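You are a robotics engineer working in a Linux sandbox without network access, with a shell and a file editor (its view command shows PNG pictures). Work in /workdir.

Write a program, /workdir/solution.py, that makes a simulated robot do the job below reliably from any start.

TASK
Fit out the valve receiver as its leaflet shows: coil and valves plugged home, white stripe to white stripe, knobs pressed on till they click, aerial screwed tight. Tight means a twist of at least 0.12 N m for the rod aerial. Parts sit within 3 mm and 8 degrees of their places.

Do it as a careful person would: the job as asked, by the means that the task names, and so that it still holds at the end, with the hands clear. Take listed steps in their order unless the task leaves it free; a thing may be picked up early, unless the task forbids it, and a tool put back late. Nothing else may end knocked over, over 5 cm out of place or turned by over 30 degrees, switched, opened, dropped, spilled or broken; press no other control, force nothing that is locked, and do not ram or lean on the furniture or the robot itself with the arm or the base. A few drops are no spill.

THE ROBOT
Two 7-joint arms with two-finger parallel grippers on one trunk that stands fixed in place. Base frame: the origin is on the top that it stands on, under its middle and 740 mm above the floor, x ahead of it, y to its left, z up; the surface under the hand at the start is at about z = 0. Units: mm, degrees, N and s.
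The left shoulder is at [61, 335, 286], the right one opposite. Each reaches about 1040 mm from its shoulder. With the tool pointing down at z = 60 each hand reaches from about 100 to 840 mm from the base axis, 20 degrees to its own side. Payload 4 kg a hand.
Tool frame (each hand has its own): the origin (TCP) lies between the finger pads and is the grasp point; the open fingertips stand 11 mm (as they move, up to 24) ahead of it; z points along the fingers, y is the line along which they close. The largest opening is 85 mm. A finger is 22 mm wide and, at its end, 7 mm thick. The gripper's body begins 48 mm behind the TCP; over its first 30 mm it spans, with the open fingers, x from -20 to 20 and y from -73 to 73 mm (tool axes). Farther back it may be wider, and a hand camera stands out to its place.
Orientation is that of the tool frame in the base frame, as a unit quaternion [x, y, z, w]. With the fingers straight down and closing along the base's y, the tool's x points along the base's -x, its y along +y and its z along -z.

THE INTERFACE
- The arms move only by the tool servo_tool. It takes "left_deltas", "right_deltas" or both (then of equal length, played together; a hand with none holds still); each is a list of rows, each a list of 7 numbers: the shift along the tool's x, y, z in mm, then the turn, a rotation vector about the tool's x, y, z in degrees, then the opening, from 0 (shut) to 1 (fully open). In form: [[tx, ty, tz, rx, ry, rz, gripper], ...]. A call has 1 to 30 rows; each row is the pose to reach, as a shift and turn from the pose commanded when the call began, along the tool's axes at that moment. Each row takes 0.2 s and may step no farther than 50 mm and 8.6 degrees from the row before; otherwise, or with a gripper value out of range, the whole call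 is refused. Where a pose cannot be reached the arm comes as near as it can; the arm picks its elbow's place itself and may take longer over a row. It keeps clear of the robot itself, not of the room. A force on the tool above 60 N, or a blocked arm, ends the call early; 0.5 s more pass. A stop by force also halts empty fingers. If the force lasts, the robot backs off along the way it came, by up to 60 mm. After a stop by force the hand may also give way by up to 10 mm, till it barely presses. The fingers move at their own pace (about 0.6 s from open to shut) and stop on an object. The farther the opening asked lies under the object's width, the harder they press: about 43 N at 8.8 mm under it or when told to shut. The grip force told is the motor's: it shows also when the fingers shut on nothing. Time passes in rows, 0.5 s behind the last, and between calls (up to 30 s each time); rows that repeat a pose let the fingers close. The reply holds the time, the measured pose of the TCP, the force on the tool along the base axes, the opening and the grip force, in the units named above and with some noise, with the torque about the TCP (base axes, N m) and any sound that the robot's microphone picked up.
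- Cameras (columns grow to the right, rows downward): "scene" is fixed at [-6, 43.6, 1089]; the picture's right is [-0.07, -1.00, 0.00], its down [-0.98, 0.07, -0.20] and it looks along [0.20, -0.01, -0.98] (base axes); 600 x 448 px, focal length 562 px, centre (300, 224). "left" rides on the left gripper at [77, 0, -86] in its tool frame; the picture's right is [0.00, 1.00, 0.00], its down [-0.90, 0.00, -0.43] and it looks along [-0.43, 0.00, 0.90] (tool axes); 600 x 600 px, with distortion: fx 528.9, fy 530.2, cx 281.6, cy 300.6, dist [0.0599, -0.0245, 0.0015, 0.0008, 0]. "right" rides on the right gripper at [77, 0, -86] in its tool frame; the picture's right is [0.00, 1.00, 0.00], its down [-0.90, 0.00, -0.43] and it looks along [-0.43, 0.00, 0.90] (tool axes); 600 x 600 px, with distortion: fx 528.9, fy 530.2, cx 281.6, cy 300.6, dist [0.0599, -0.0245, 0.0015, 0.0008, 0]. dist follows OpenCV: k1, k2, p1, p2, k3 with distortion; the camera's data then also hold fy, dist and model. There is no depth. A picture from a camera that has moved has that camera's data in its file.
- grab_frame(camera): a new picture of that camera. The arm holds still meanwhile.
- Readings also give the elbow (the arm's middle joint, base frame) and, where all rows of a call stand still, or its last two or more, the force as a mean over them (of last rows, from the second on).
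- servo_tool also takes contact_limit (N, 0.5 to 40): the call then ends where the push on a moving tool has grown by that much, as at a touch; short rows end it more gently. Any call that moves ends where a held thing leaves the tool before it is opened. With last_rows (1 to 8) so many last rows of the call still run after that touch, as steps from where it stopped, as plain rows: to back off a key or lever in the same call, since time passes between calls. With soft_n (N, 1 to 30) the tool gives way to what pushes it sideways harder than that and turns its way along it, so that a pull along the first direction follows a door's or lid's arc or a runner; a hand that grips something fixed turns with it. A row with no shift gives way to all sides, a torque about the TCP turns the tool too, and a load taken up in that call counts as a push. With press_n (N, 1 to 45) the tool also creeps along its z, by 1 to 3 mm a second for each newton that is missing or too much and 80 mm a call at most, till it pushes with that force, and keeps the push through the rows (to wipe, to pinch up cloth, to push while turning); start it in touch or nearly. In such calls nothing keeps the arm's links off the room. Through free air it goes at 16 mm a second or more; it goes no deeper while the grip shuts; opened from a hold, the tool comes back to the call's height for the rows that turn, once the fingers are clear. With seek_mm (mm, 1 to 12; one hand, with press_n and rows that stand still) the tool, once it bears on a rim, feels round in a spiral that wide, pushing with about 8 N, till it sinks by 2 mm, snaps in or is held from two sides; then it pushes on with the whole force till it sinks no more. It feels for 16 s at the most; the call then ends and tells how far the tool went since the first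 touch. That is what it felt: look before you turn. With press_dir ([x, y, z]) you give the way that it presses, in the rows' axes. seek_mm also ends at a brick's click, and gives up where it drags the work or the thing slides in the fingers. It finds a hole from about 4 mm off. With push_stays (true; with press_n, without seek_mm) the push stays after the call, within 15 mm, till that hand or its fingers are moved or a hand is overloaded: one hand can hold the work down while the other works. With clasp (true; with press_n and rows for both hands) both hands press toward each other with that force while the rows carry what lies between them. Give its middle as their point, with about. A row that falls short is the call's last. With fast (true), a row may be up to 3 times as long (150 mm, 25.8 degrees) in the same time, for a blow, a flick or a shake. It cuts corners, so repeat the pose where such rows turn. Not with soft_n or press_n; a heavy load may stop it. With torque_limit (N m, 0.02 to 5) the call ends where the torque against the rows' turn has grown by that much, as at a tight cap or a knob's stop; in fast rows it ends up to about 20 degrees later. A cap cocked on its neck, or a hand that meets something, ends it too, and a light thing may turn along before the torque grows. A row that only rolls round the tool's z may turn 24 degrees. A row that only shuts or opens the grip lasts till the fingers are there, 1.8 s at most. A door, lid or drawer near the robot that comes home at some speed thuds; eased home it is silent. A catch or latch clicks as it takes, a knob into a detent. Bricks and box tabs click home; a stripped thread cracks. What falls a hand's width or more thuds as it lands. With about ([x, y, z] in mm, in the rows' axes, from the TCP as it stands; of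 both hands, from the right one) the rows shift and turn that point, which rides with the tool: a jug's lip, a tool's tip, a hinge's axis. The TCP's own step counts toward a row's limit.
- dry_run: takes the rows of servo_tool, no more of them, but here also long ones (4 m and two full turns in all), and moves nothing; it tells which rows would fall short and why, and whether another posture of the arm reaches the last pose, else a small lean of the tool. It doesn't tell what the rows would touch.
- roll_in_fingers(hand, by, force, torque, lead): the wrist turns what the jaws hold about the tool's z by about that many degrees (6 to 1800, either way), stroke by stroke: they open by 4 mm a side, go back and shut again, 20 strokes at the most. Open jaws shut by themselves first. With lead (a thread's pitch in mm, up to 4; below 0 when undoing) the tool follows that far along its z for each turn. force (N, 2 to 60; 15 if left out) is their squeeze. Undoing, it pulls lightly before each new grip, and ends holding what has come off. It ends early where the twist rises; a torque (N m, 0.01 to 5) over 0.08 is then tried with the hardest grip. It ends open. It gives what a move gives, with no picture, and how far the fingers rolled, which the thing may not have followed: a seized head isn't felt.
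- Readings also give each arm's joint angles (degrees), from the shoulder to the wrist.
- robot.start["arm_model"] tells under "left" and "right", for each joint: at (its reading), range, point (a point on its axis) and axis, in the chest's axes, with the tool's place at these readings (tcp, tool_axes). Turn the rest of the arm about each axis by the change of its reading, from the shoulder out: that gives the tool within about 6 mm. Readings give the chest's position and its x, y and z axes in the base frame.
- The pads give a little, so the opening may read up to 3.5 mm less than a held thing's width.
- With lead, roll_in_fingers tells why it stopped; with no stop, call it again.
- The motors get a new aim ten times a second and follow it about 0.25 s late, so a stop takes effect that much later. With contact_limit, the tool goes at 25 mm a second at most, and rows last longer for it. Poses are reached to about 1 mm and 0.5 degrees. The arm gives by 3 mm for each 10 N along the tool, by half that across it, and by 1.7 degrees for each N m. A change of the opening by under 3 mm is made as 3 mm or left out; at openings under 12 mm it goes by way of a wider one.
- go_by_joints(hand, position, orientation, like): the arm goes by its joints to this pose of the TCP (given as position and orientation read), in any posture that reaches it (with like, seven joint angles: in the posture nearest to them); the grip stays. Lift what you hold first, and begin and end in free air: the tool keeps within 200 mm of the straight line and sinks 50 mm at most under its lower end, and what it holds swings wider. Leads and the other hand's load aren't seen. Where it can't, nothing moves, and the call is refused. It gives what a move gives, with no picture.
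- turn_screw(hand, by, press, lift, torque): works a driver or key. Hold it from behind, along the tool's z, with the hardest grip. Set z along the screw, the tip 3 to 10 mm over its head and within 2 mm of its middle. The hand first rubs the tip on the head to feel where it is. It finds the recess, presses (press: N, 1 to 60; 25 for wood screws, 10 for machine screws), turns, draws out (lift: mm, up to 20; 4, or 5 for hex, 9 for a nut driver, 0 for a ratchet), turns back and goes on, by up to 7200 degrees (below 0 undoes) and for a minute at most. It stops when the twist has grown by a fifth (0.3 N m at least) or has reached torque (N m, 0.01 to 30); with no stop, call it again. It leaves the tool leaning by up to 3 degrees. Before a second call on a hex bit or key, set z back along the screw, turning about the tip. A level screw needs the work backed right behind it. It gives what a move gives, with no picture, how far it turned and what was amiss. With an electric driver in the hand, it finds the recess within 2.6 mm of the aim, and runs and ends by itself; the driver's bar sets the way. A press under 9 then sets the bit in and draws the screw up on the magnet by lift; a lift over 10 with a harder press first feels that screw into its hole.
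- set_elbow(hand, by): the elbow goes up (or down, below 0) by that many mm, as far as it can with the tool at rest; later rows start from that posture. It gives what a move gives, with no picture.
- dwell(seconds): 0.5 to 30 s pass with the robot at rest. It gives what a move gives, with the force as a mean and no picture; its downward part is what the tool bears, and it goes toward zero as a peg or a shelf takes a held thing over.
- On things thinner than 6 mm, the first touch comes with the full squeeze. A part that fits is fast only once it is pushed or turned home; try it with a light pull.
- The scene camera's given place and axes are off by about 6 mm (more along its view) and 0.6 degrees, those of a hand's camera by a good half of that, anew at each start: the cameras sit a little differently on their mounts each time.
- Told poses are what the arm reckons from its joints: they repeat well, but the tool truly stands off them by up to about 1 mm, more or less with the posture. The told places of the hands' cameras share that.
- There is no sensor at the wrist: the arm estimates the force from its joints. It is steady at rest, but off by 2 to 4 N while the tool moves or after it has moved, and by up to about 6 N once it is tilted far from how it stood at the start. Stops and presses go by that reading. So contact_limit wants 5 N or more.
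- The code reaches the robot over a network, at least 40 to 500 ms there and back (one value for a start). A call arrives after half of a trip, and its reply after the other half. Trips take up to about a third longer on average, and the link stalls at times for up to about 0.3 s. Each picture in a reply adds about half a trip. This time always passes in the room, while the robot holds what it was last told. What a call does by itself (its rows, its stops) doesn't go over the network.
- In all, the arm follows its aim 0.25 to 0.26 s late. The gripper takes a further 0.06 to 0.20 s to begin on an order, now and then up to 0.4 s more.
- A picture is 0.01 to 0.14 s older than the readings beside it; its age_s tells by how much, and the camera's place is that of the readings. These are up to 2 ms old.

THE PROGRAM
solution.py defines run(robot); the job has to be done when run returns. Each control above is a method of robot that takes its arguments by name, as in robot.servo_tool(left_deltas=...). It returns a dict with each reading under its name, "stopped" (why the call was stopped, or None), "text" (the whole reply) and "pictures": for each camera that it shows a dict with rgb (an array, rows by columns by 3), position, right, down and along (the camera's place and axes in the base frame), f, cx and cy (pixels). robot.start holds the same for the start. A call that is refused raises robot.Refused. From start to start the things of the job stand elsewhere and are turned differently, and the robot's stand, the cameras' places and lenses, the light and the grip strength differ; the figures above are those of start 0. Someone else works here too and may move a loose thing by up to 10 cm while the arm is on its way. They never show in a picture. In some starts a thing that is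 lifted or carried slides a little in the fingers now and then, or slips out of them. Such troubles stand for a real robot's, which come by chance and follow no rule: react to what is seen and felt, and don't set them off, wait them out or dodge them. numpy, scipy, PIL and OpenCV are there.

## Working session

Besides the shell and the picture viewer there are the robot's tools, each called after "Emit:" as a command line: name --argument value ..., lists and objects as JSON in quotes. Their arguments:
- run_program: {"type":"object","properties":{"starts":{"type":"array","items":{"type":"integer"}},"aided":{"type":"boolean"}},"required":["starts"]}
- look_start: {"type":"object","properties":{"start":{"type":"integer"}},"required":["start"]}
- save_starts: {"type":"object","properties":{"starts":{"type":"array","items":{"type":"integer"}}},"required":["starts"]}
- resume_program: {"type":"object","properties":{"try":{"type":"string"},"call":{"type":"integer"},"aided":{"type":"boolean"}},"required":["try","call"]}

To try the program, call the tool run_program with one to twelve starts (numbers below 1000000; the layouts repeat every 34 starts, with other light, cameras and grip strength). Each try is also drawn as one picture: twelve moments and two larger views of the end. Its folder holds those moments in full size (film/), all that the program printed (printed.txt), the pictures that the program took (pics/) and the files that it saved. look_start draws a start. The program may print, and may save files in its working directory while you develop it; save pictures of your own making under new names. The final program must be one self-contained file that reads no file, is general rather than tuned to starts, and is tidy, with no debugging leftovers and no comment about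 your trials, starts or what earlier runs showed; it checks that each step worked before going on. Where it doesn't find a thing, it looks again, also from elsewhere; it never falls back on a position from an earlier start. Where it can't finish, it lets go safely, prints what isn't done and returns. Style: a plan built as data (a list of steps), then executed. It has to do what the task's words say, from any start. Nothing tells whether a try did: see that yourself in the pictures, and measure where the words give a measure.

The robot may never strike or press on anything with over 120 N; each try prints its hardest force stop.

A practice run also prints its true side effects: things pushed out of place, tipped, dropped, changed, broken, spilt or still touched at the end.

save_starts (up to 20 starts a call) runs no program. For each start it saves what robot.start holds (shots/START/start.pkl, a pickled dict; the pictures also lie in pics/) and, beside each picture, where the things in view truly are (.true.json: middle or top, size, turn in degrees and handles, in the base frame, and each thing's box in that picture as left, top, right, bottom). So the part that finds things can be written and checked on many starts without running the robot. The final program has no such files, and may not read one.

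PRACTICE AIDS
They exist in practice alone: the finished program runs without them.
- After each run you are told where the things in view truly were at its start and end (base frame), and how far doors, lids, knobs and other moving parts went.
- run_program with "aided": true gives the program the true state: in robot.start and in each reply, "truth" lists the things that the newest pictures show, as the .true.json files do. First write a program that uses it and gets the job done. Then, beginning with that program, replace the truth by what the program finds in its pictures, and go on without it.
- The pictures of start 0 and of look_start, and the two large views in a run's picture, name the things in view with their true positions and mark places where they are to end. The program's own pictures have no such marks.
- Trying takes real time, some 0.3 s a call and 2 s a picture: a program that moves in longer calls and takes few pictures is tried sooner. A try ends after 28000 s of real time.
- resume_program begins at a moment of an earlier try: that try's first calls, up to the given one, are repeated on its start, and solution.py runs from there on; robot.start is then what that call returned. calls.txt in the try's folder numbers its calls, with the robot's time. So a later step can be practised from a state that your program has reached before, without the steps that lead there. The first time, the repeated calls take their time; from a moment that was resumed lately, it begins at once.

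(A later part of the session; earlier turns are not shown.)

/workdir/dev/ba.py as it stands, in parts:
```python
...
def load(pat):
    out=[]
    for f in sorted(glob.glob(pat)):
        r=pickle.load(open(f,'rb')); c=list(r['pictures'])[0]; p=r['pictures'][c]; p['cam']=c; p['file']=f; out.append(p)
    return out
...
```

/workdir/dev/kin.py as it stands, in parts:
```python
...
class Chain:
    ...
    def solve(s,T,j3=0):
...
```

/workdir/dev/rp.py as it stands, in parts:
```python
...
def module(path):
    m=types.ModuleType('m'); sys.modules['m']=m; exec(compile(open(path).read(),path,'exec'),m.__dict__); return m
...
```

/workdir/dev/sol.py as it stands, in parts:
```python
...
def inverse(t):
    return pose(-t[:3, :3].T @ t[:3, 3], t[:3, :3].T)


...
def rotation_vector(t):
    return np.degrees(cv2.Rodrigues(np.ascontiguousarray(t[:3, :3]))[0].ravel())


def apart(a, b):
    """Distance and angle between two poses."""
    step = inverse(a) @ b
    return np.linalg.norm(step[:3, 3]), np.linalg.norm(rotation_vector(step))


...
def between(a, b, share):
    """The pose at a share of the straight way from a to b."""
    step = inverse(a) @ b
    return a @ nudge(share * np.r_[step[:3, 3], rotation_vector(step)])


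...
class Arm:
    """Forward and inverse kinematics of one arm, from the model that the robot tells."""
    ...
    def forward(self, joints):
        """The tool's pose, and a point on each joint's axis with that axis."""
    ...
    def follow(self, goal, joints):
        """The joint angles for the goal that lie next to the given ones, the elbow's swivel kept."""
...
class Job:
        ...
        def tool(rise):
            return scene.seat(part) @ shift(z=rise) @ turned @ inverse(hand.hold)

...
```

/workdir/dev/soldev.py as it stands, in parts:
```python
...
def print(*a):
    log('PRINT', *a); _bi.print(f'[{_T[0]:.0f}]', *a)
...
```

View /workdir/tmp/a.png

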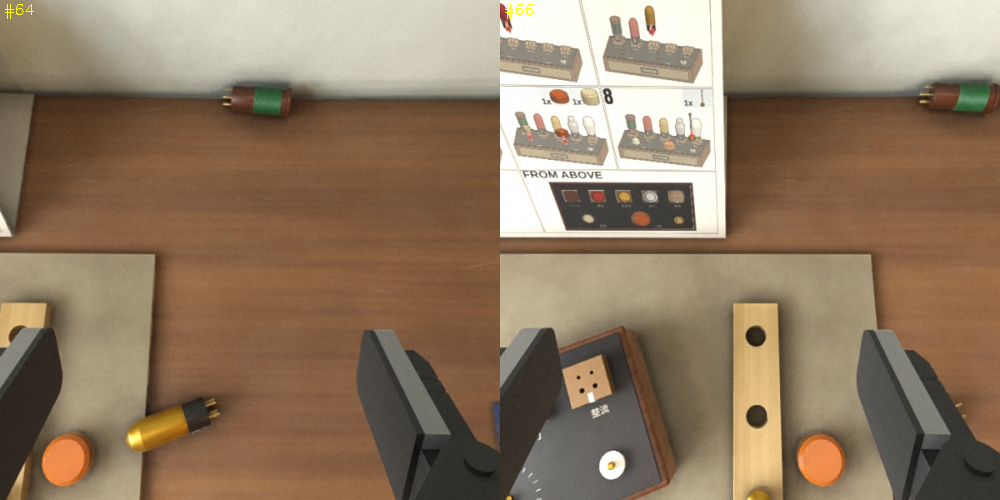

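```bash
cd /workdir && cat tmp/t25.py | head -40; tmp/L 030 8 690 790 190 | grep -v "pic\|dry\|confirm_cab" | grep -v "confirm \(red\|silver\|clear\|orange\|rod\|gold\)" | cut -c1-175
```

```text
import sys,time,pickle; sys.path.insert(0,'dev')
from lay import *
from sol import *
KEY=dict(zip(PARTS,'coil red gold silver clear cream orange aerial'.split()))
class R: pass
def make(s):
    d=layout(s); r=R(); r.start=pickle.load(open(f'shots/{s}/start.pkl','rb')); J=Job(r); S=J.scene
    S.board=shift(*d['board']['centre'][:2])@turn(z=d['board']['yaw']+90)
    S.leaflet=shift(*d['leaf']['centre'][:2])@turn(z=d['leaf']['yaw']+90)@shift(-97)
    S.cabinet=shift(*d['cab']['centre'][:2],d['cab']['centre'][2]+39)@turn(z=d['cab']['yaw'])
    for p in PARTS:
        t=d.get(KEY[p])
        if not t: continue
        T=pose(t['centre']) if t['tilt']<30 else frame(t['centre'],heading(t['yaw']+float(__import__('os').environ.get('FLIP',-90))),UP)
        S.loose[p]=T@shift(z=-(p.length-12*(p.kind=='valve'))/2)
    for h in J.hands:
        h.joints=h.arm.posture(h.rests()[0]); h.pose=h.aim=h.rests()[0]
    return J
if __name__=='__main__':
  for s in map(int,sys.argv[1:]):
    J=make(s); S=J.scene; o=f'{s}'
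    for p in PARTS:
        if p in S.loose:
            try:
                g=J.choose_grasp(p); G=inverse(S.loose[p])@g.tool
                h=g.hand if upright(S.loose[p]) else g.hand.other
                o+=f' | {p.name[:3]} {g.hand.side[0]}{g.cost:.0f}'+('' if g.shove is None else 'S')+('' if h in J.fitters(p) and (upright(S.loose[p]) or G[2,3]<p.waist+12) else '*')
            except Trouble as e: o+=f' | {p.name[:3]} NONE'; h=J.fitters(p)[0]
        else: o+=f' | {p.name[:3]} ?'; h=J.fitters(p)[0]
        S.loose.pop(p,None); bad=0
        for az in range(0,360,30):
            G,w=crown_grip(p,az); tool=S.seat(p)@G
            try:
                roomiest(h,[tool],w+12,p,LINE_UP)
                if clearance(placed(hand_balls(round(w+12)),[shift(z=k)@tool for k in (0,40,100)]),MAST+h.arm.base()+h.other.arm.base()).min()<8: bad+=1
            except Trouble: bad+=1
        if bad: o+=f' !{bad}'
        S.seated.append(p)
    print(o,flush=True)
 690.2 #332 servo l [352. 335.1 329.8] J [4 -2 5 105 0 78 0] F [-0.3 -0.8 -0.4] w 48.5 0.1 tz 0.02 
 690.2 > look_twice left
 698.3 #336 go_by l [318.9 370.6 244.9] J [-109 -24 -74 119 -24 69 -134] F [-0.1 -1.2 -0.9] w 48.5 0.0 tz 0.28 
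 707.0 #338 go_by l [311.4 329.1 282.8] J [-47 -13 -35 120 -11 65 17] F [-0.7 -1. -0.1] w 48.5 0.0 tz -0.15 
 715.5 #339 go_by l [318.8 290.6 244.8] J [-4 -1 -14 120 1 62 170] F [0.1 -0.7 -0.4] w 48.5 0.2 tz -0.03 
 715.5 confirm cream knob True 0.62 [318. 292.1 9.3] [0 0 100]
 715.5 confirm cream knob True 0.62 [318. 292. 9.3] [0 0 100]
 715.5 choose_grasp cream knob left cost 9 w 28/48 at [317.9 292.2 35.8] lean 0 on part [-0. -0. 26.5]
 721.1 #341 servo l [318.7 292.8 245.1] J [103 -21 74 122 24 68 139] F [0.4 -0.6 0.2] w 48.5 0.1 tz 0.0 the left upper arm leant on something, up to 46 N hardest press of base
 721.1 TROUBLE the left hand did not get where it should
 721.1 PRINT Trouble: the left hand did not get where it should.
 721.1 > recover 
 721.1 > push_home cream knob
 721.1 > close_in cream knob
 721.1 choose_grasp cream knob left cost 8 w 28/48 at [317.9 292.2 35.8] lean 0 on part [-0. -0. 26.5]
 721.1 > look_twice left
 726.7 #345 go_by l [297.6 369.6 245.1] J [21 -6 28 124 3 61 170] F [-0.5 -0.6 0.7] w 48.5 0.0 tz -0.09 the left upper arm leant on something, up to 20 N hardest press of base
 728.9 #347 go_by l [318.2 291.9 245.5] J [13 -2 5 121 0 61 157] F [-1.6 -1.7 0.3] w 48.5 0.1 tz -0.02 hardest press of base, trunk or arm so far: 43 N stops so far: 1
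 728.9 confirm cream knob True 0.64 [317.9 292. 11.] [-1 1 100]
 728.9 confirm cream knob True 0.64 [317.8 292. 11.2] [-1 2 100]
 728.9 choose_grasp cream knob left cost 8 w 28/48 at [317.6 292.4 37.7] lean 1 on part [0. 0. 26.5]
 730.7 #349 servo l [316.7 293.3 245.4] J [13 -3 6 122 -1 60 158] F [-1.1 -1.9 -0.2] w 48.5 0.0 tz -0.1 hardest press of base, trunk or arm so far: 43 N stops so far: 1
 732.6 #350 servo l [316.4 293.7 97.8] J [6 16 0 138 -2 25 160] F [0.2 -0.6 0.1] w 48.5 0.1 tz -0.04 hardest press of base, trunk or arm so far: 43 N stops so far: 1
 732.6 confirm cream knob True 0.65 [317.9 292. 11.2] [-1 2 100]
 732.6 confirm cream knob True 0.65 [317.9 292. 11.2] [-2 2 100]
 732.6 choose_grasp cream knob left cost 8 w 28/48 at [317.5 292.4 37.7] lean 1 on part [0. 0. 26.5]
 734.5 #352 servo l [316.5 293.6 98.] J [6 16 0 138 -2 25 160] F [0.2 -0.6 0.1] w 48.5 0.0 tz -0.02 hardest press of base, trunk or arm so far: 43 N stops so far: 1
 737.7 #353 servo l [317.1 292.6 38.1] J [4 28 -4 141 7 10 151] F [-0.6 -2.8 0.] w 48.5 0.1 tz 0.09 {'cl': 8} hardest press of base, trunk or arm so far: 43 N stops so far: 1
 739.5 #354 servo l [317.3 292.6 38.3] J [4 28 -4 142 7 9 151] F [-0.2 -2.8 0.1] w 28.1 40.9 tz 0.0 hardest press of base, trunk or arm so far: 43 N stops so far: 1
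 741.1 #355 servo l [317.3 292.7 62.5] J [2 23 -6 140 6 16 151] F [0.7 -1.4 -0.5] w 28.1 41.5 tz 0.05 hardest press of base, trunk or arm so far: 43 N stops so far: 1
 743.2 #356 servo l [317.1 292.2 248.2] J [-5 -3 -12 121 -2 61 160] F [-0.8 -1.2 -0.5] w 28.1 41.7 tz -0.02 hardest press of base, trunk or arm so far: 43 N stops so far: 1
 743.2 > line_up left
 751.6 #357 go_by l [395.1 73. 203.] J [38 21 1 100 0 58 16] F [-0.3 -2. -1.] w 28.1 41.6 tz -0.09 hardest press of base, trunk or arm so far: 43 N stops so far: 1
 751.6 check_hold left [-1.4 0.3 28.8] [-0.1 -1.5 -100.]
 753.2 #359 servo l [395.8 73. 145.1] J [39 26 1 106 1 48 14] F [-0.3 -2.3 -0.6] w 28.1 41.9 tz 0.18 hardest press of base, trunk or arm so far: 43 N stops so far: 1
 753.2 check_hold left [-1.3 -0.1 29.3] [-0.1 -1.8 -100.]
 754.6 #361 servo l [395.5 73.3 129.3] J [39 27 1 108 1 44 14] F [-1.3 -1.3 -0.4] w 28.1 41.9 tz 0.0 hardest press of base, trunk or arm so far: 43 N stops so far: 1
 757.9 #362 servo l [395.7 73.5 106.3] J [39 30 1 109 2 40 14] F [-0.9 0. 1.8] w 28.1 42.4 tz -0.06 {'cl': 6.0} hardest press of base, trunk or arm so far: 43 N stops so far: 
 757.9 standing_proud left [0.3 -0.7 0.7 0.1 0.1 -80.1]
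 759.3 #363 servo l [396.1 73.3 106.1] J [39 30 1 109 2 40 14] F [-2. 0.9 9.2] w 27.8 41.6 tz 0.05 hardest press of base, trunk or arm so far: 43 N stops so far: 1
 760.3 #364 servo l [396.2 73.2 105.9] J [39 30 1 109 2 40 14] F [-2.6 1.2 11.2] w 27.8 41.5 tz 0.05 hardest press of base, trunk or arm so far: 43 N stops so far: 1
 761.4 #365 servo l [396.2 73.2 105.8] J [39 30 1 109 2 40 14] F [-3.3 1.8 13.5] w 27.8 41.6 tz 0.03 hardest press of base, trunk or arm so far: 43 N stops so far: 1
 762.9 #367 servo l [396.1 73.4 105.9] J [39 30 1 109 2 40 14] F [-1.3 0.3 3.4] w 27.8 41.6 tz 0.02 hardest press of base, trunk or arm so far: 43 N stops so far: 1
 762.9 ease_off left fingertip height -6.0
 762.9 standing_proud left [-0.1 -0.5 0.3 0.1 0.1 -80.1]
 762.9 standing_proud left [-0.1 -0.5 0.3 0.1 0.1 -80.1]
 762.9 standing_proud left [-0.1 -0.5 0.3 0.1 0.1 -80.1]
 764.4 #368 servo l [396.3 73.2 105.9] J [39 30 1 109 2 40 14] F [-3.1 1.6 11.4] w 27.8 42.5 tz 0.05 hardest press of base, trunk or arm so far: 43 N stops so far: 1
 765.8 #369 servo l [396.3 73.1 105.8] J [39 30 1 109 2 40 14] F [-5. 3.2 19.9] w 27.8 41.9 tz 0.06 hardest press of base, trunk or arm so far: 43 N stops so far: 1
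 767.0 #370 servo l [396.3 73.1 105.7] J [39 30 1 109 2 40 14] F [-4.6 4. 23.8] w 27.8 41.9 tz 0.05 hardest press of base, trunk or arm so far: 43 N stops so far: 1
 768.8 #372 servo l [396.3 72.9 105.1] J [38 30 1 109 2 39 14] F [-5.5 3.3 27.1] w 27.8 41.9 tz 0.04 hardest press of base, trunk or arm so far: 43 N stops so far: 1
 770.0 #373 servo l [396.7 72.6 103.5] J [39 30 1 110 2 39 14] F [-4. 3.1 28.1] w 27.8 41.6 tz 0.06 hardest press of base, trunk or arm so far: 43 N stops so far: 1
 771.5 #374 servo l [396.7 72.7 102.9] J [38 30 1 110 2 38 14] F [-3. 2.3 28.4] w 27.8 42.1 tz 0.03 hardest press of base, trunk or arm so far: 43 N stops so far: 1
 772.7 #375 servo l [396.8 72.3 101.1] J [38 30 0 110 2 38 14] F [-3.2 2.2 29.2] w 27.8 41.8 tz 0.2 hardest press of base, trunk or arm so far: 43 N stops so far: 1
 773.8 #376 servo l [396.8 72.1 100.1] J [39 30 0 110 2 38 14] F [-3.2 2.7 29.8] w 27.8 42.0 tz 0.22 hardest press of base, trunk or arm so far: 43 N stops so far: 1
 775.5 #378 servo l [397.2 72.1 97.7] J [38 30 0 110 2 37 14] F [-2.3 1.6 30.1] w 27.4 41.8 tz 0.13 hardest press of base, trunk or arm so far: 43 N stops so far: 1
 776.8 #379 servo l [396.8 72.3 97.2] J [38 30 0 110 2 38 14] F [0. -0.1 0.5] w 27.4 41.9 tz -0.06 hardest press of base, trunk or arm so far: 43 N stops so far: 2, the hardes
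 776.8 ease_off left fingertip height -14.7
 776.8 TROUBLE the cream knob does not show in the left hand
 776.8 PRINT Trouble: the cream knob does not show in the left hand.
 776.8 > recover 
 779.2 #382 servo l [396.7 71.9 250.] J [38 18 -1 96 2 64 15] F [-0.2 -0.7 -0.6] w 27.4 41.9 tz -0.25 hardest press of base, trunk or arm so far: 43 N stops so far: 2, the har
 779.2 > push_home cream knob
 779.2 > line_up left
 780.5 #383 go_by l [394.6 73.6 205.2] J [37 20 -1 101 2 57 14] F [-0.6 -1.7 -1.] w 27.4 41.5 tz -0.06 hardest press of base, trunk or arm so far: 43 N stops so far: 2, the ha
 780.5 check_hold left [-3.3 -0.2 20.4] [3.5 -0.5 -99.9]
 782.1 #385 servo l [396.8 72.2 137.2] J [36 26 -2 108 1 43 15] F [-0.6 -1. -0.7] w 27.4 42.0 tz 0.21 hardest press of base, trunk or arm so far: 43 N stops so far: 2, the har
 782.1 check_hold left [-2.8 -0.2 20.4] [3.7 -0.5 -99.9]
 783.6 #387 servo l [396.4 73. 120.5] J [36 27 -2 110 1 40 15] F [0. -1.3 0.1] w 27.4 42.5 tz 0.05 hardest press of base, trunk or arm so far: 43 N stops so far: 2, the hardes
 786.8 #388 servo l [396.9 72.7 97.3] J [36 30 -2 111 1 36 15] F [-0.1 -1.7 0.5] w 27.4 42.0 tz 0.28 {'cl': 6.0} hardest press of base, trunk or arm so far: 43 N stops so far:
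 786.8 standing_proud left [0.3 -0.5 0.6 0.1 -0.2 -79.9]
 788.3 #389 servo l [396.9 72.7 97.1] J [36 30 -2 111 1 36 15] F [-1.7 -0.4 8.2] w 27.4 42.1 tz 0.29 hardest press of base, trunk or arm so far: 43 N stops so far: 2, the hard
 789.5 #390 servo l [397. 72.5 97.] J [36 30 -2 111 1 36 15] F [-2.8 0.3 12.4] w 27.4 41.8 tz 0.23 hardest press of base, trunk or arm so far: 43 N stops so far: 2, the hardes
```

```bash
cd /workdir && tmp/L 030 20 480 515 190 | grep -v "pic\|dry\|confirm_cab" | grep -v "confirm \(red\|cream\|orange\|rod\|gold\)" | cut -c1-175; echo; tmp/L 030 4 695 740 190 | grep -v "dry\|confirm_cab" | grep -v "confirm \(red\|silver\|clear\|orange\|rod\|gold\)" | cut -c1-150
```

```text
 486.9 #228 go_by l [351.2 249.3 245.6] J [-9 8 0 116 -26 67 93] F [-0.4 -0.9 0.7] w 49.6 0.1 tz 0.07 
 488.4 #230 go_by l [428.1 272.6 245.2] J [-10 18 1 103 -25 71 92] F [-1.3 -1. 1.2] w 49.6 0.0 tz -0.05 
 488.4 confirm silver valve True 0.41 [426.7 226.5 20.2] [-32 95 0]
 488.4 confirm clear valve True 0.34 [347.9 161.2 23.9] [0 1 100]
 488.4 confirm silver valve True 0.41 [426.7 226.5 20.1] [-33 95 -1]
 488.4 choose_grasp silver valve left cost 17 w 35/55 at [416.9 255. 35.8] lean 0 on part [-15.9 0. 30.]
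 491.4 #232 servo l [427.6 272.6 245.1] J [-10 18 1 103 -25 70 93] F [-1.5 -0.9 1.2] w 55.5 0.1 tz 0.01 
 493.2 #233 servo l [416.7 255. 244.7] J [11 12 -1 106 0 62 60] F [-0.8 -0.6 -1.3] w 55.5 0.1 tz 0.12 
 495.0 #234 servo l [417. 255.2 95.5] J [10 26 -1 119 0 34 59] F [-0.3 -1. 0.6] w 55.5 0.1 tz 0.1 
 495.0 confirm silver valve True 0.38 [426.7 226.4 23.5] [-32 95 -2]
 495.0 confirm clear valve True 0.35 [347.9 161.1 23.7] [0 1 100]
 495.0 confirm silver valve True 0.38 [426.7 226.2 24.2] [-32 95 -3]
 495.0 choose_grasp silver valve left cost 33 w 30/50 at [423. 248.6 40.8] lean 28 on part [-17.3 -3.7 21.9]
 497.1 #236 servo l [416.8 255.2 95.6] J [10 26 -1 119 0 34 59] F [-0.4 -1. 0.6] w 49.6 0.0 tz 0.08 
 498.9 #237 servo l [425.4 272.7 95.5] J [-29 35 -22 116 -22 40 98] F [-0.7 1.3 0.2] w 49.6 0.0 tz 0.12 the left upper arm leant on something, up to 53 N hardest press of base
 499.8 #238 servo l [425.8 272.5 96.1] J [-29 35 -22 116 -22 41 98] F [-1.4 1.5 -0.1] w 49.6 0.1 tz 0.07 the left upper arm leant on something, up to 67 N hardest press of bas
 499.8 TROUBLE the left hand did not get where it should
 499.8 PRINT Trouble: the left hand did not get where it should.
 499.8 > recover 
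 501.6 #239 servo l [425.4 273.8 249.1] J [-31 19 -24 105 -22 67 88] F [1.9 -0.9 -1.7] w 49.6 0.1 tz -0.09 the left upper arm leant on something, up to 13 N hardest press of b
 501.6 > push_home silver valve
 501.6 > close_in silver valve
 501.6 choose_grasp silver valve left cost 33 w 30/50 at [423. 248.6 40.8] lean 28 on part [-17.3 -3.7 21.9]
 501.6 > look_twice left
 507.4 #243 go_by l [385.8 262.7 243.8] J [-21 13 -11 112 -26 67 2] F [-0.6 0.4 0.5] w 49.6 0.0 tz 0.0 hardest press of base, trunk or arm so far: 66 N stops so far: 1
 512.5 #244 go_by l [349.8 252. 244.8] J [-13 8 0 118 -30 66 -83] F [-1.3 1.2 0.7] w 49.6 0.0 tz 0.17 hardest press of base, trunk or arm so far: 66 N stops so far: 1
 514.0 #246 go_by l [426. 276.6 244.9] J [-13 17 1 105 -29 70 -84] F [-1. 0. 1.9] w 49.6 0.0 tz 0.09 hardest press of base, trunk or arm so far: 66 N stops so far: 1
 514.0 confirm clear valve True 0.39 [347.9 161.4 23.7] [0 0 100]
 514.0 confirm silver valve True 0.50 [426.5 227.5 24.6] [-32 95 3]
 514.0 choose_grasp silver valve left cost 32 w 30/50 at [423.1 248.9 42.5] lean 25 on part [-17.3 -3.7 21.9]

 702.0 #352 go_by l [415.1 346. 245.6] J [-44 16 -50 106 13 63 169] F [0.9 0.4 1.4] w 48.0 0.0 tz 0.1 
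 702.0 #353 pic left
 705.3 #354 go_by l [414.7 266.2 244.9] J [10 11 0 107 -1 62 171] F [1.1 3.1 1.1] w 48.0 0.1 tz 0.05 
 705.3 #355 pic left
 705.3 confirm cream knob True 0.66 [416. 265.3 10.6] [-3 1 100]
 705.3 confirm cream knob True 0.66 [416.1 265.3 10.8] [-3 1 100]
 705.3 choose_grasp cream knob left cost 10 w 28/48 at [415.2 265.6 37.2] lean 2 on part [0. 0. 26.5]
 707.2 #356 servo l [413.3 266.6 244.6] J [10 10 0 108 0 60 170] F [1.2 -0.3 0.9] w 48.0 0.2 tz 0.1 
 709.0 #357 servo l [412.6 266.6 96.9] J [2 25 -10 122 8 32 162] F [0.6 0.8 1.3] w 48.0 0.1 tz 0.06 
 709.0 #358 pic left
 709.0 confirm cream knob True 0.65 [416. 265.4 11.2] [-4 1 100]
 709.0 confirm cream knob True 0.66 [416.1 265.4 11.3] [-4 1 100]
 709.0 choose_grasp cream knob left cost 10 w 28/48 at [414.9 265.7 37.7] lean 3 on part [-0. 0. 26.5]
 711.1 #359 servo l [412.9 266.6 97.3] J [2 25 -10 122 8 31 162] F [0.7 0.4 1.7] w 48.0 0.1 tz 0.04 
 714.2 #360 servo l [415.3 265.8 37.6] J [2 34 -10 125 16 20 154] F [-0.2 0.7 2.9] w 48.0 0.1 tz -0.03 {'cl': 8}
 715.6 #361 servo l [415.2 265.9 37.5] J [2 34 -10 125 16 20 154] F [-0.2 0.7 2.9] w 0.0 33.5 tz -0.03 
 716.8 #362 servo l [415.3 265.8 37.5] J [2 34 -10 125 16 20 154] F [-0.2 0.8 2.8] w 41.9 0.0 tz -0.04 
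 716.8 TROUBLE the left hand did not get hold of the cream knob
 716.8 PRINT Trouble: the left hand did not get hold of the cream knob.
 716.8 > recover 
 718.0 #363 servo l [411.7 266.6 97.7] J [-3 25 -16 122 13 31 157] F [2.9 -0.5 -0.4] w 41.9 0.0 tz 0.01 
 719.9 #364 servo l [412.5 266.3 243.] J [-7 10 -20 109 4 59 166] F [0.4 0.8 0.7] w 41.9 0.2 tz -0.05 
 719.9 > push_home cream knob
 719.9 > pick_up cream knob
 719.9 > find_again cream knob
 725.1 #365 go_by l [368.5 288. 328.1] J [-1 -9 -12 112 4 63 78] F [0.7 -0.7 -0.7] w 41.9 0.0 tz 0.04 
 730.3 #366 go_by l [306.8 309.9 389.7] J [8 -28 0 116 4 67 -9] F [1.7 -0.4 0.7] w 41.9 0.1 tz 0.0 
 731.5 #367 servo l [306.9 310. 389.3] J [8 -28 0 116 4 67 -9] F [-0.6 -0.6 -0.4] w 85.1 0.2 tz 0.06 
 731.5 #368 pic left
 735.0 #369 go_by r [307.4 -449.9 389.3] J [-48 -21 -1 113 -20 71 51] F [0.2 0. 0.4] w 54.1 0.1 tz -0.01 
 736.2 #370 servo r [307.4 -449.9 389.3] J [-48 -21 -1 113 -20 71 51] F [0.2 0.1 0.4] w 85.1 0.1 tz -0.01 
 736.2 #371 pic right
```

```bash
cd /workdir && grep -l "leant" runs/*/log.txt; cat > tmp/t43.py <<'E'
import sys; sys.path.insert(0,'dev')
from rp import *
np.set_printoptions(suppress=True,precision=1,linewidth=200)
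for f in sorted(glob.glob('runs/0[23]*/rec.pkl')):
    r=pickle.load(open(f,'rb'))
    if r['scene'][0] is None: continue
    b=r['scene'][0]; best=(0,)
    for i,(n,a,q) in enumerate(r['calls']):
        if isinstance(q,str) or 'left_elbow' not in q: continue
        e=np.array(q['left_elbow'])
        if 'leant' in q['text']: print('   LEANT',f[5:-8],i+1,n,e,e[1]-b[1,3],[l for l in q['text'].split('\n') if 'leant' in l or 'stopped' in l])
        else: best=max(best,(e[1]-b[1,3],i+1,*e))
    if best[0]>490: print(f[5:-8],b[:2,3],np.array(best))
r=pickle.load(open('runs/030_start8/rec.pkl','rb'))
print(r['calls'][378][1], [l for l in r['calls'][378][2]['text'].split('\n') if not l.startswith(('left','right','chest'))])
print(r['calls'][340][1])
print(r['start']['arm_model']['left']['range'])
E
python tmp/t43.py
```

```text
runs/030_start20/log.txt
runs/030_start8/log.txt
025_start10 [ 360.8 -135.1] [ 497.9    7.  -136.   362.8  657. ]
027_start10 [ 360.9 -134.9] [ 497.7    7.  -136.   362.8  657. ]
029_start10 [ 360.  -134.7] [ 500.5    7.  -135.   365.8  657. ]
030_start16 [360.6 -85.6] [494.7 320.  266.8 409.1 643.9]
   LEANT 030_start20 237 servo_tool [267.9 452.9 630. ] 534.748643523794 ['the left upper arm leant on something, up to 53 N']
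   LEANT 030_start20 238 servo_tool [267.  452.9 630.8] 534.748643523794 ['the left upper arm leant on something, up to 67 N', 'stopped in row 2 (left hand): the arm was blocked (upper arm on something outside); the commanded pose is now the measured one']
   LEANT 030_start20 239 servo_tool [169.  404.  685.1] 485.84864352379407 ['the left upper arm leant on something, up to 13 N']
   LEANT 030_start8 341 servo_tool [102.  466.  682.1] 551.0855035887332 ['the left upper arm leant on something, up to 46 N', 'stopped in row 1 (left hand): the arm was blocked (upper arm on something outside); the commanded pose is now the measured one']
   LEANT 030_start8 345 go_by_joints [ 21.  351.1 704. ] 436.1855035887332 ['the left upper arm leant on something, up to 20 N']
{'left_deltas': [[0.0019818160864844003, 0.026809437283532134, 1.4782489411240007, 0.0, 0.0, 0.0, 0.0], [0.003963632172968801, 0.05361887456706427, 2.9564978822480015, 0.0, 0.0, 0.0, 0.0], [0.003963632172968801, 0.05361887456706427, 2.9564978822480015, 0.0, 0.0, 0.0, 0.0]]} ['t: 776.8', 'hardest press of base, trunk or arm so far: 43 N', 'stops so far: 2, the hardest at 60 N', 'stopped in row 3 (left hand): the force on the tool passed its limit at 60 N (the readings are from after the stop); the commanded pose is now the measured one']
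{'left_deltas': [[0.2727932146574782, 0.6665372944303082, 0.01650800539961968, 0.5065081903027662, -0.19210076005316515, 4.999661714329955, np.float64(0.5647058823529412)], [0.5455864293149564, 1.3330745888606164, 0.03301601079923936, 1.0130163806055323, -0.3842015201063303, 9.99932342865991, np.float64(0.5647058823529412)], [0.8183796439724347, 1.9996118832909247, 0.049524016198859044, 1.5195245709082985, -0.5763022801594955, 14.998985142989866, np.float64(0.5647058823529412)], [0.8183796439724347, 1.9996118832909247, 0.049524016198859044, 1.5195245709082985, -0.5763022801594955, 14.998985142989866, np.float64(0.5647058823529412)]]}
[[-175.0, 175.0], [-126.0, 126.0], [-175.0, 175.0], [2.0, 145.0], [-175.0, 175.0], [-117.0, 117.0], [-175.0, 175.0]]
```

```bash
cd /workdir && cat > tmp/t44.py <<'E'
import sys; sys.path.insert(0,'dev')
from rp import *
m=module('dev/sol.py'); np.set_printoptions(suppress=True,precision=0,linewidth=200)
from scipy.spatial.transform import Rotation
D=[]
for f in sorted(glob.glob('runs/0[23][05]*/rec.pkl')):
    if 'start15' in f: continue
    r=pickle.load(open(f,'rb')); prev=r['start']
    arms={s:m.Arm(r['start']['arm_model'][s],np.array(r['start']['chest position'])) for s in ('left','right')}
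    for i,(n,a,q) in enumerate(r['calls']):
        if isinstance(q,str) or 'left_elbow' not in q: continue
        if n=='servo_tool':
            s='left' if 'left_deltas' in a else 'right'
            j0,j1=np.array(prev[s+'_joint angles']),np.array(q[s+'_joint angles'])
            if np.abs(j1-j0).max()>3: D.append((f[5:-8],i+1,arms[s],j0,j1))
        prev=q
def minnorm(arm,j0,goal,w=np.ones(7)):
    j=j0.copy(); T0=arm.forward(j0)[0]
    for sh in list(np.linspace(0,1,7)[1:])+[1,1]:
        g=m.between(T0,goal,sh); tool,p,ax=arm.forward(j)
        e=np.r_[(g-tool)[:3,3]/300,np.radians(m.rotation_vector(g@m.inverse(tool)))]
        J=np.hstack([np.cross(ax,tool[:3,3]-p)/300,ax]).T*w
        j=j+np.degrees(w*(J.T@np.linalg.solve(J@J.T+1e-4*np.eye(6),e)))
    return j
print(len(D)); out=[]
for name,n,arm,j0,j1 in D:
    goal,P,_=arm.forward(j1); a=arm.follow(goal,j0); b=minnorm(arm,j0,goal)
    out.append((np.linalg.norm(arm.forward(a)[1][3]-P[3]) if a is not None else 999,np.linalg.norm(arm.forward(b)[1][3]-P[3]),name,n,j0,j1,b,m.apart(arm.forward(j0)[0],goal)))
E=np.array([o[:2] for o in out]); print(np.percentile(E,[50,90,99,100],axis=0).T)
for o in sorted(out,key=lambda o:-o[1])[:14]: print(round(o[0]),round(o[1]),*o[2:7],np.array(o[7]))
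E
python tmp/t44.py
```

```text
3094
[[  1.   8.  61. 999.]
 [  1.   4.  14. 143.]]
143 143 030_start8 341 [ -4.  -1. -14. 120.   1.  62. 170.] [103. -21.  74. 122.  24.  68. 139.] [ -4.  -1. -14. 120.   3.  62. 167.] [3. 2.]
55 43 025_start13 97 [ 51.  18.   7. 137. -11.  37. 170.] [ 36.  31. -13. 142.   5.  20. 152.] [ 48.  30.   2. 142. -16.  20. 174.] [60.  0.]
35 37 025_start10 367 [   4.   21.    9.   93.   -3.   59. -175.] [  15.   27.   24.  102.  -14.   46. -165.] [   4.   26.    8.  101.   -4.   45. -174.] [80.  0.]
32 33 025_start2 518 [  7.  17.  -2.  98.  -0.  65. 170.] [ -1.  31. -14. 110.  10.  41. 161.] [  8.  30.  -2. 110.   0.  40. 170.] [145.   0.]
31 29 025_start10 99 [  54.   19.    2.  135.    5.   38. -167.] [  62.   30.   14.  141.   -7.   22. -154.] [  54.   30.    3.  141.    6.   22. -168.] [60.  0.]
30 24 030_start21 101 [  70.   21.   -1.  132.    8.   40. -164.] [  77.   31.   10.  137.    2.   24. -156.] [  71.   31.    1.  137.   11.   25. -166.] [60.  0.]
24 24 030_start4 357 [ 10.  10.   0. 108.  -0.  60. 170.] [  2.  25. -10. 122.   8.  32. 162.] [ 10.  24.   0. 122.  -1.  31. 171.] [148.   0.]
7 23 025_start10 437 [  35.   15.   40.  107.   -6.   44. -175.] [  35.   25.   42.  116.  -24.   29. -159.] [  29.   24.   34.  116.  -15.   28. -168.] [92.  0.]
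22 21 030_start14 365 [ 12.   5.   3. 114.   1.  60. 171.] [  3.  22.  -7. 128.   7.  30. 164.] [ 11.  21.   3. 128.  -1.  29. 172.] [148.   0.]
12 21 025_start10 370 [  19.   28.   27.  101.  -13.   47. -168.] [  21.   35.   31.  104.  -23.   40. -159.] [  16.   34.   24.  104.  -17.   38. -165.] [60.  0.]
16 19 030_start14 219 [-13.   6. -22. 114. -10.  54. 167.] [-15.  24. -29. 128.   3.  24. 158.] [ -9.  23. -21. 128.  -6.  24. 166.] [141.   0.]
18 19 025_start29 1563 [ 17.  25.  -3. 112.   2.  43. 164.] [ 12.  31. -10. 114.   9.  36. 158.] [ 17.  31.  -3. 114.   3.  35. 164.] [45.  0.]
16 19 025_start10 387 [  10.   27.   11.  101.    0.   46. -166.] [  13.   33.   17.  104.   -7.   37. -159.] [   8.   33.   11.  103.   -1.   37. -165.] [60.  0.]
17 18 025_start9 95 [ 63.  10.  -3. 108.   0.  64. 170.] [ 58.  25. -10. 121.   6.  36. 164.] [ 64.  24.  -3. 121.   1.  36. 169.] [145.   0.]
```

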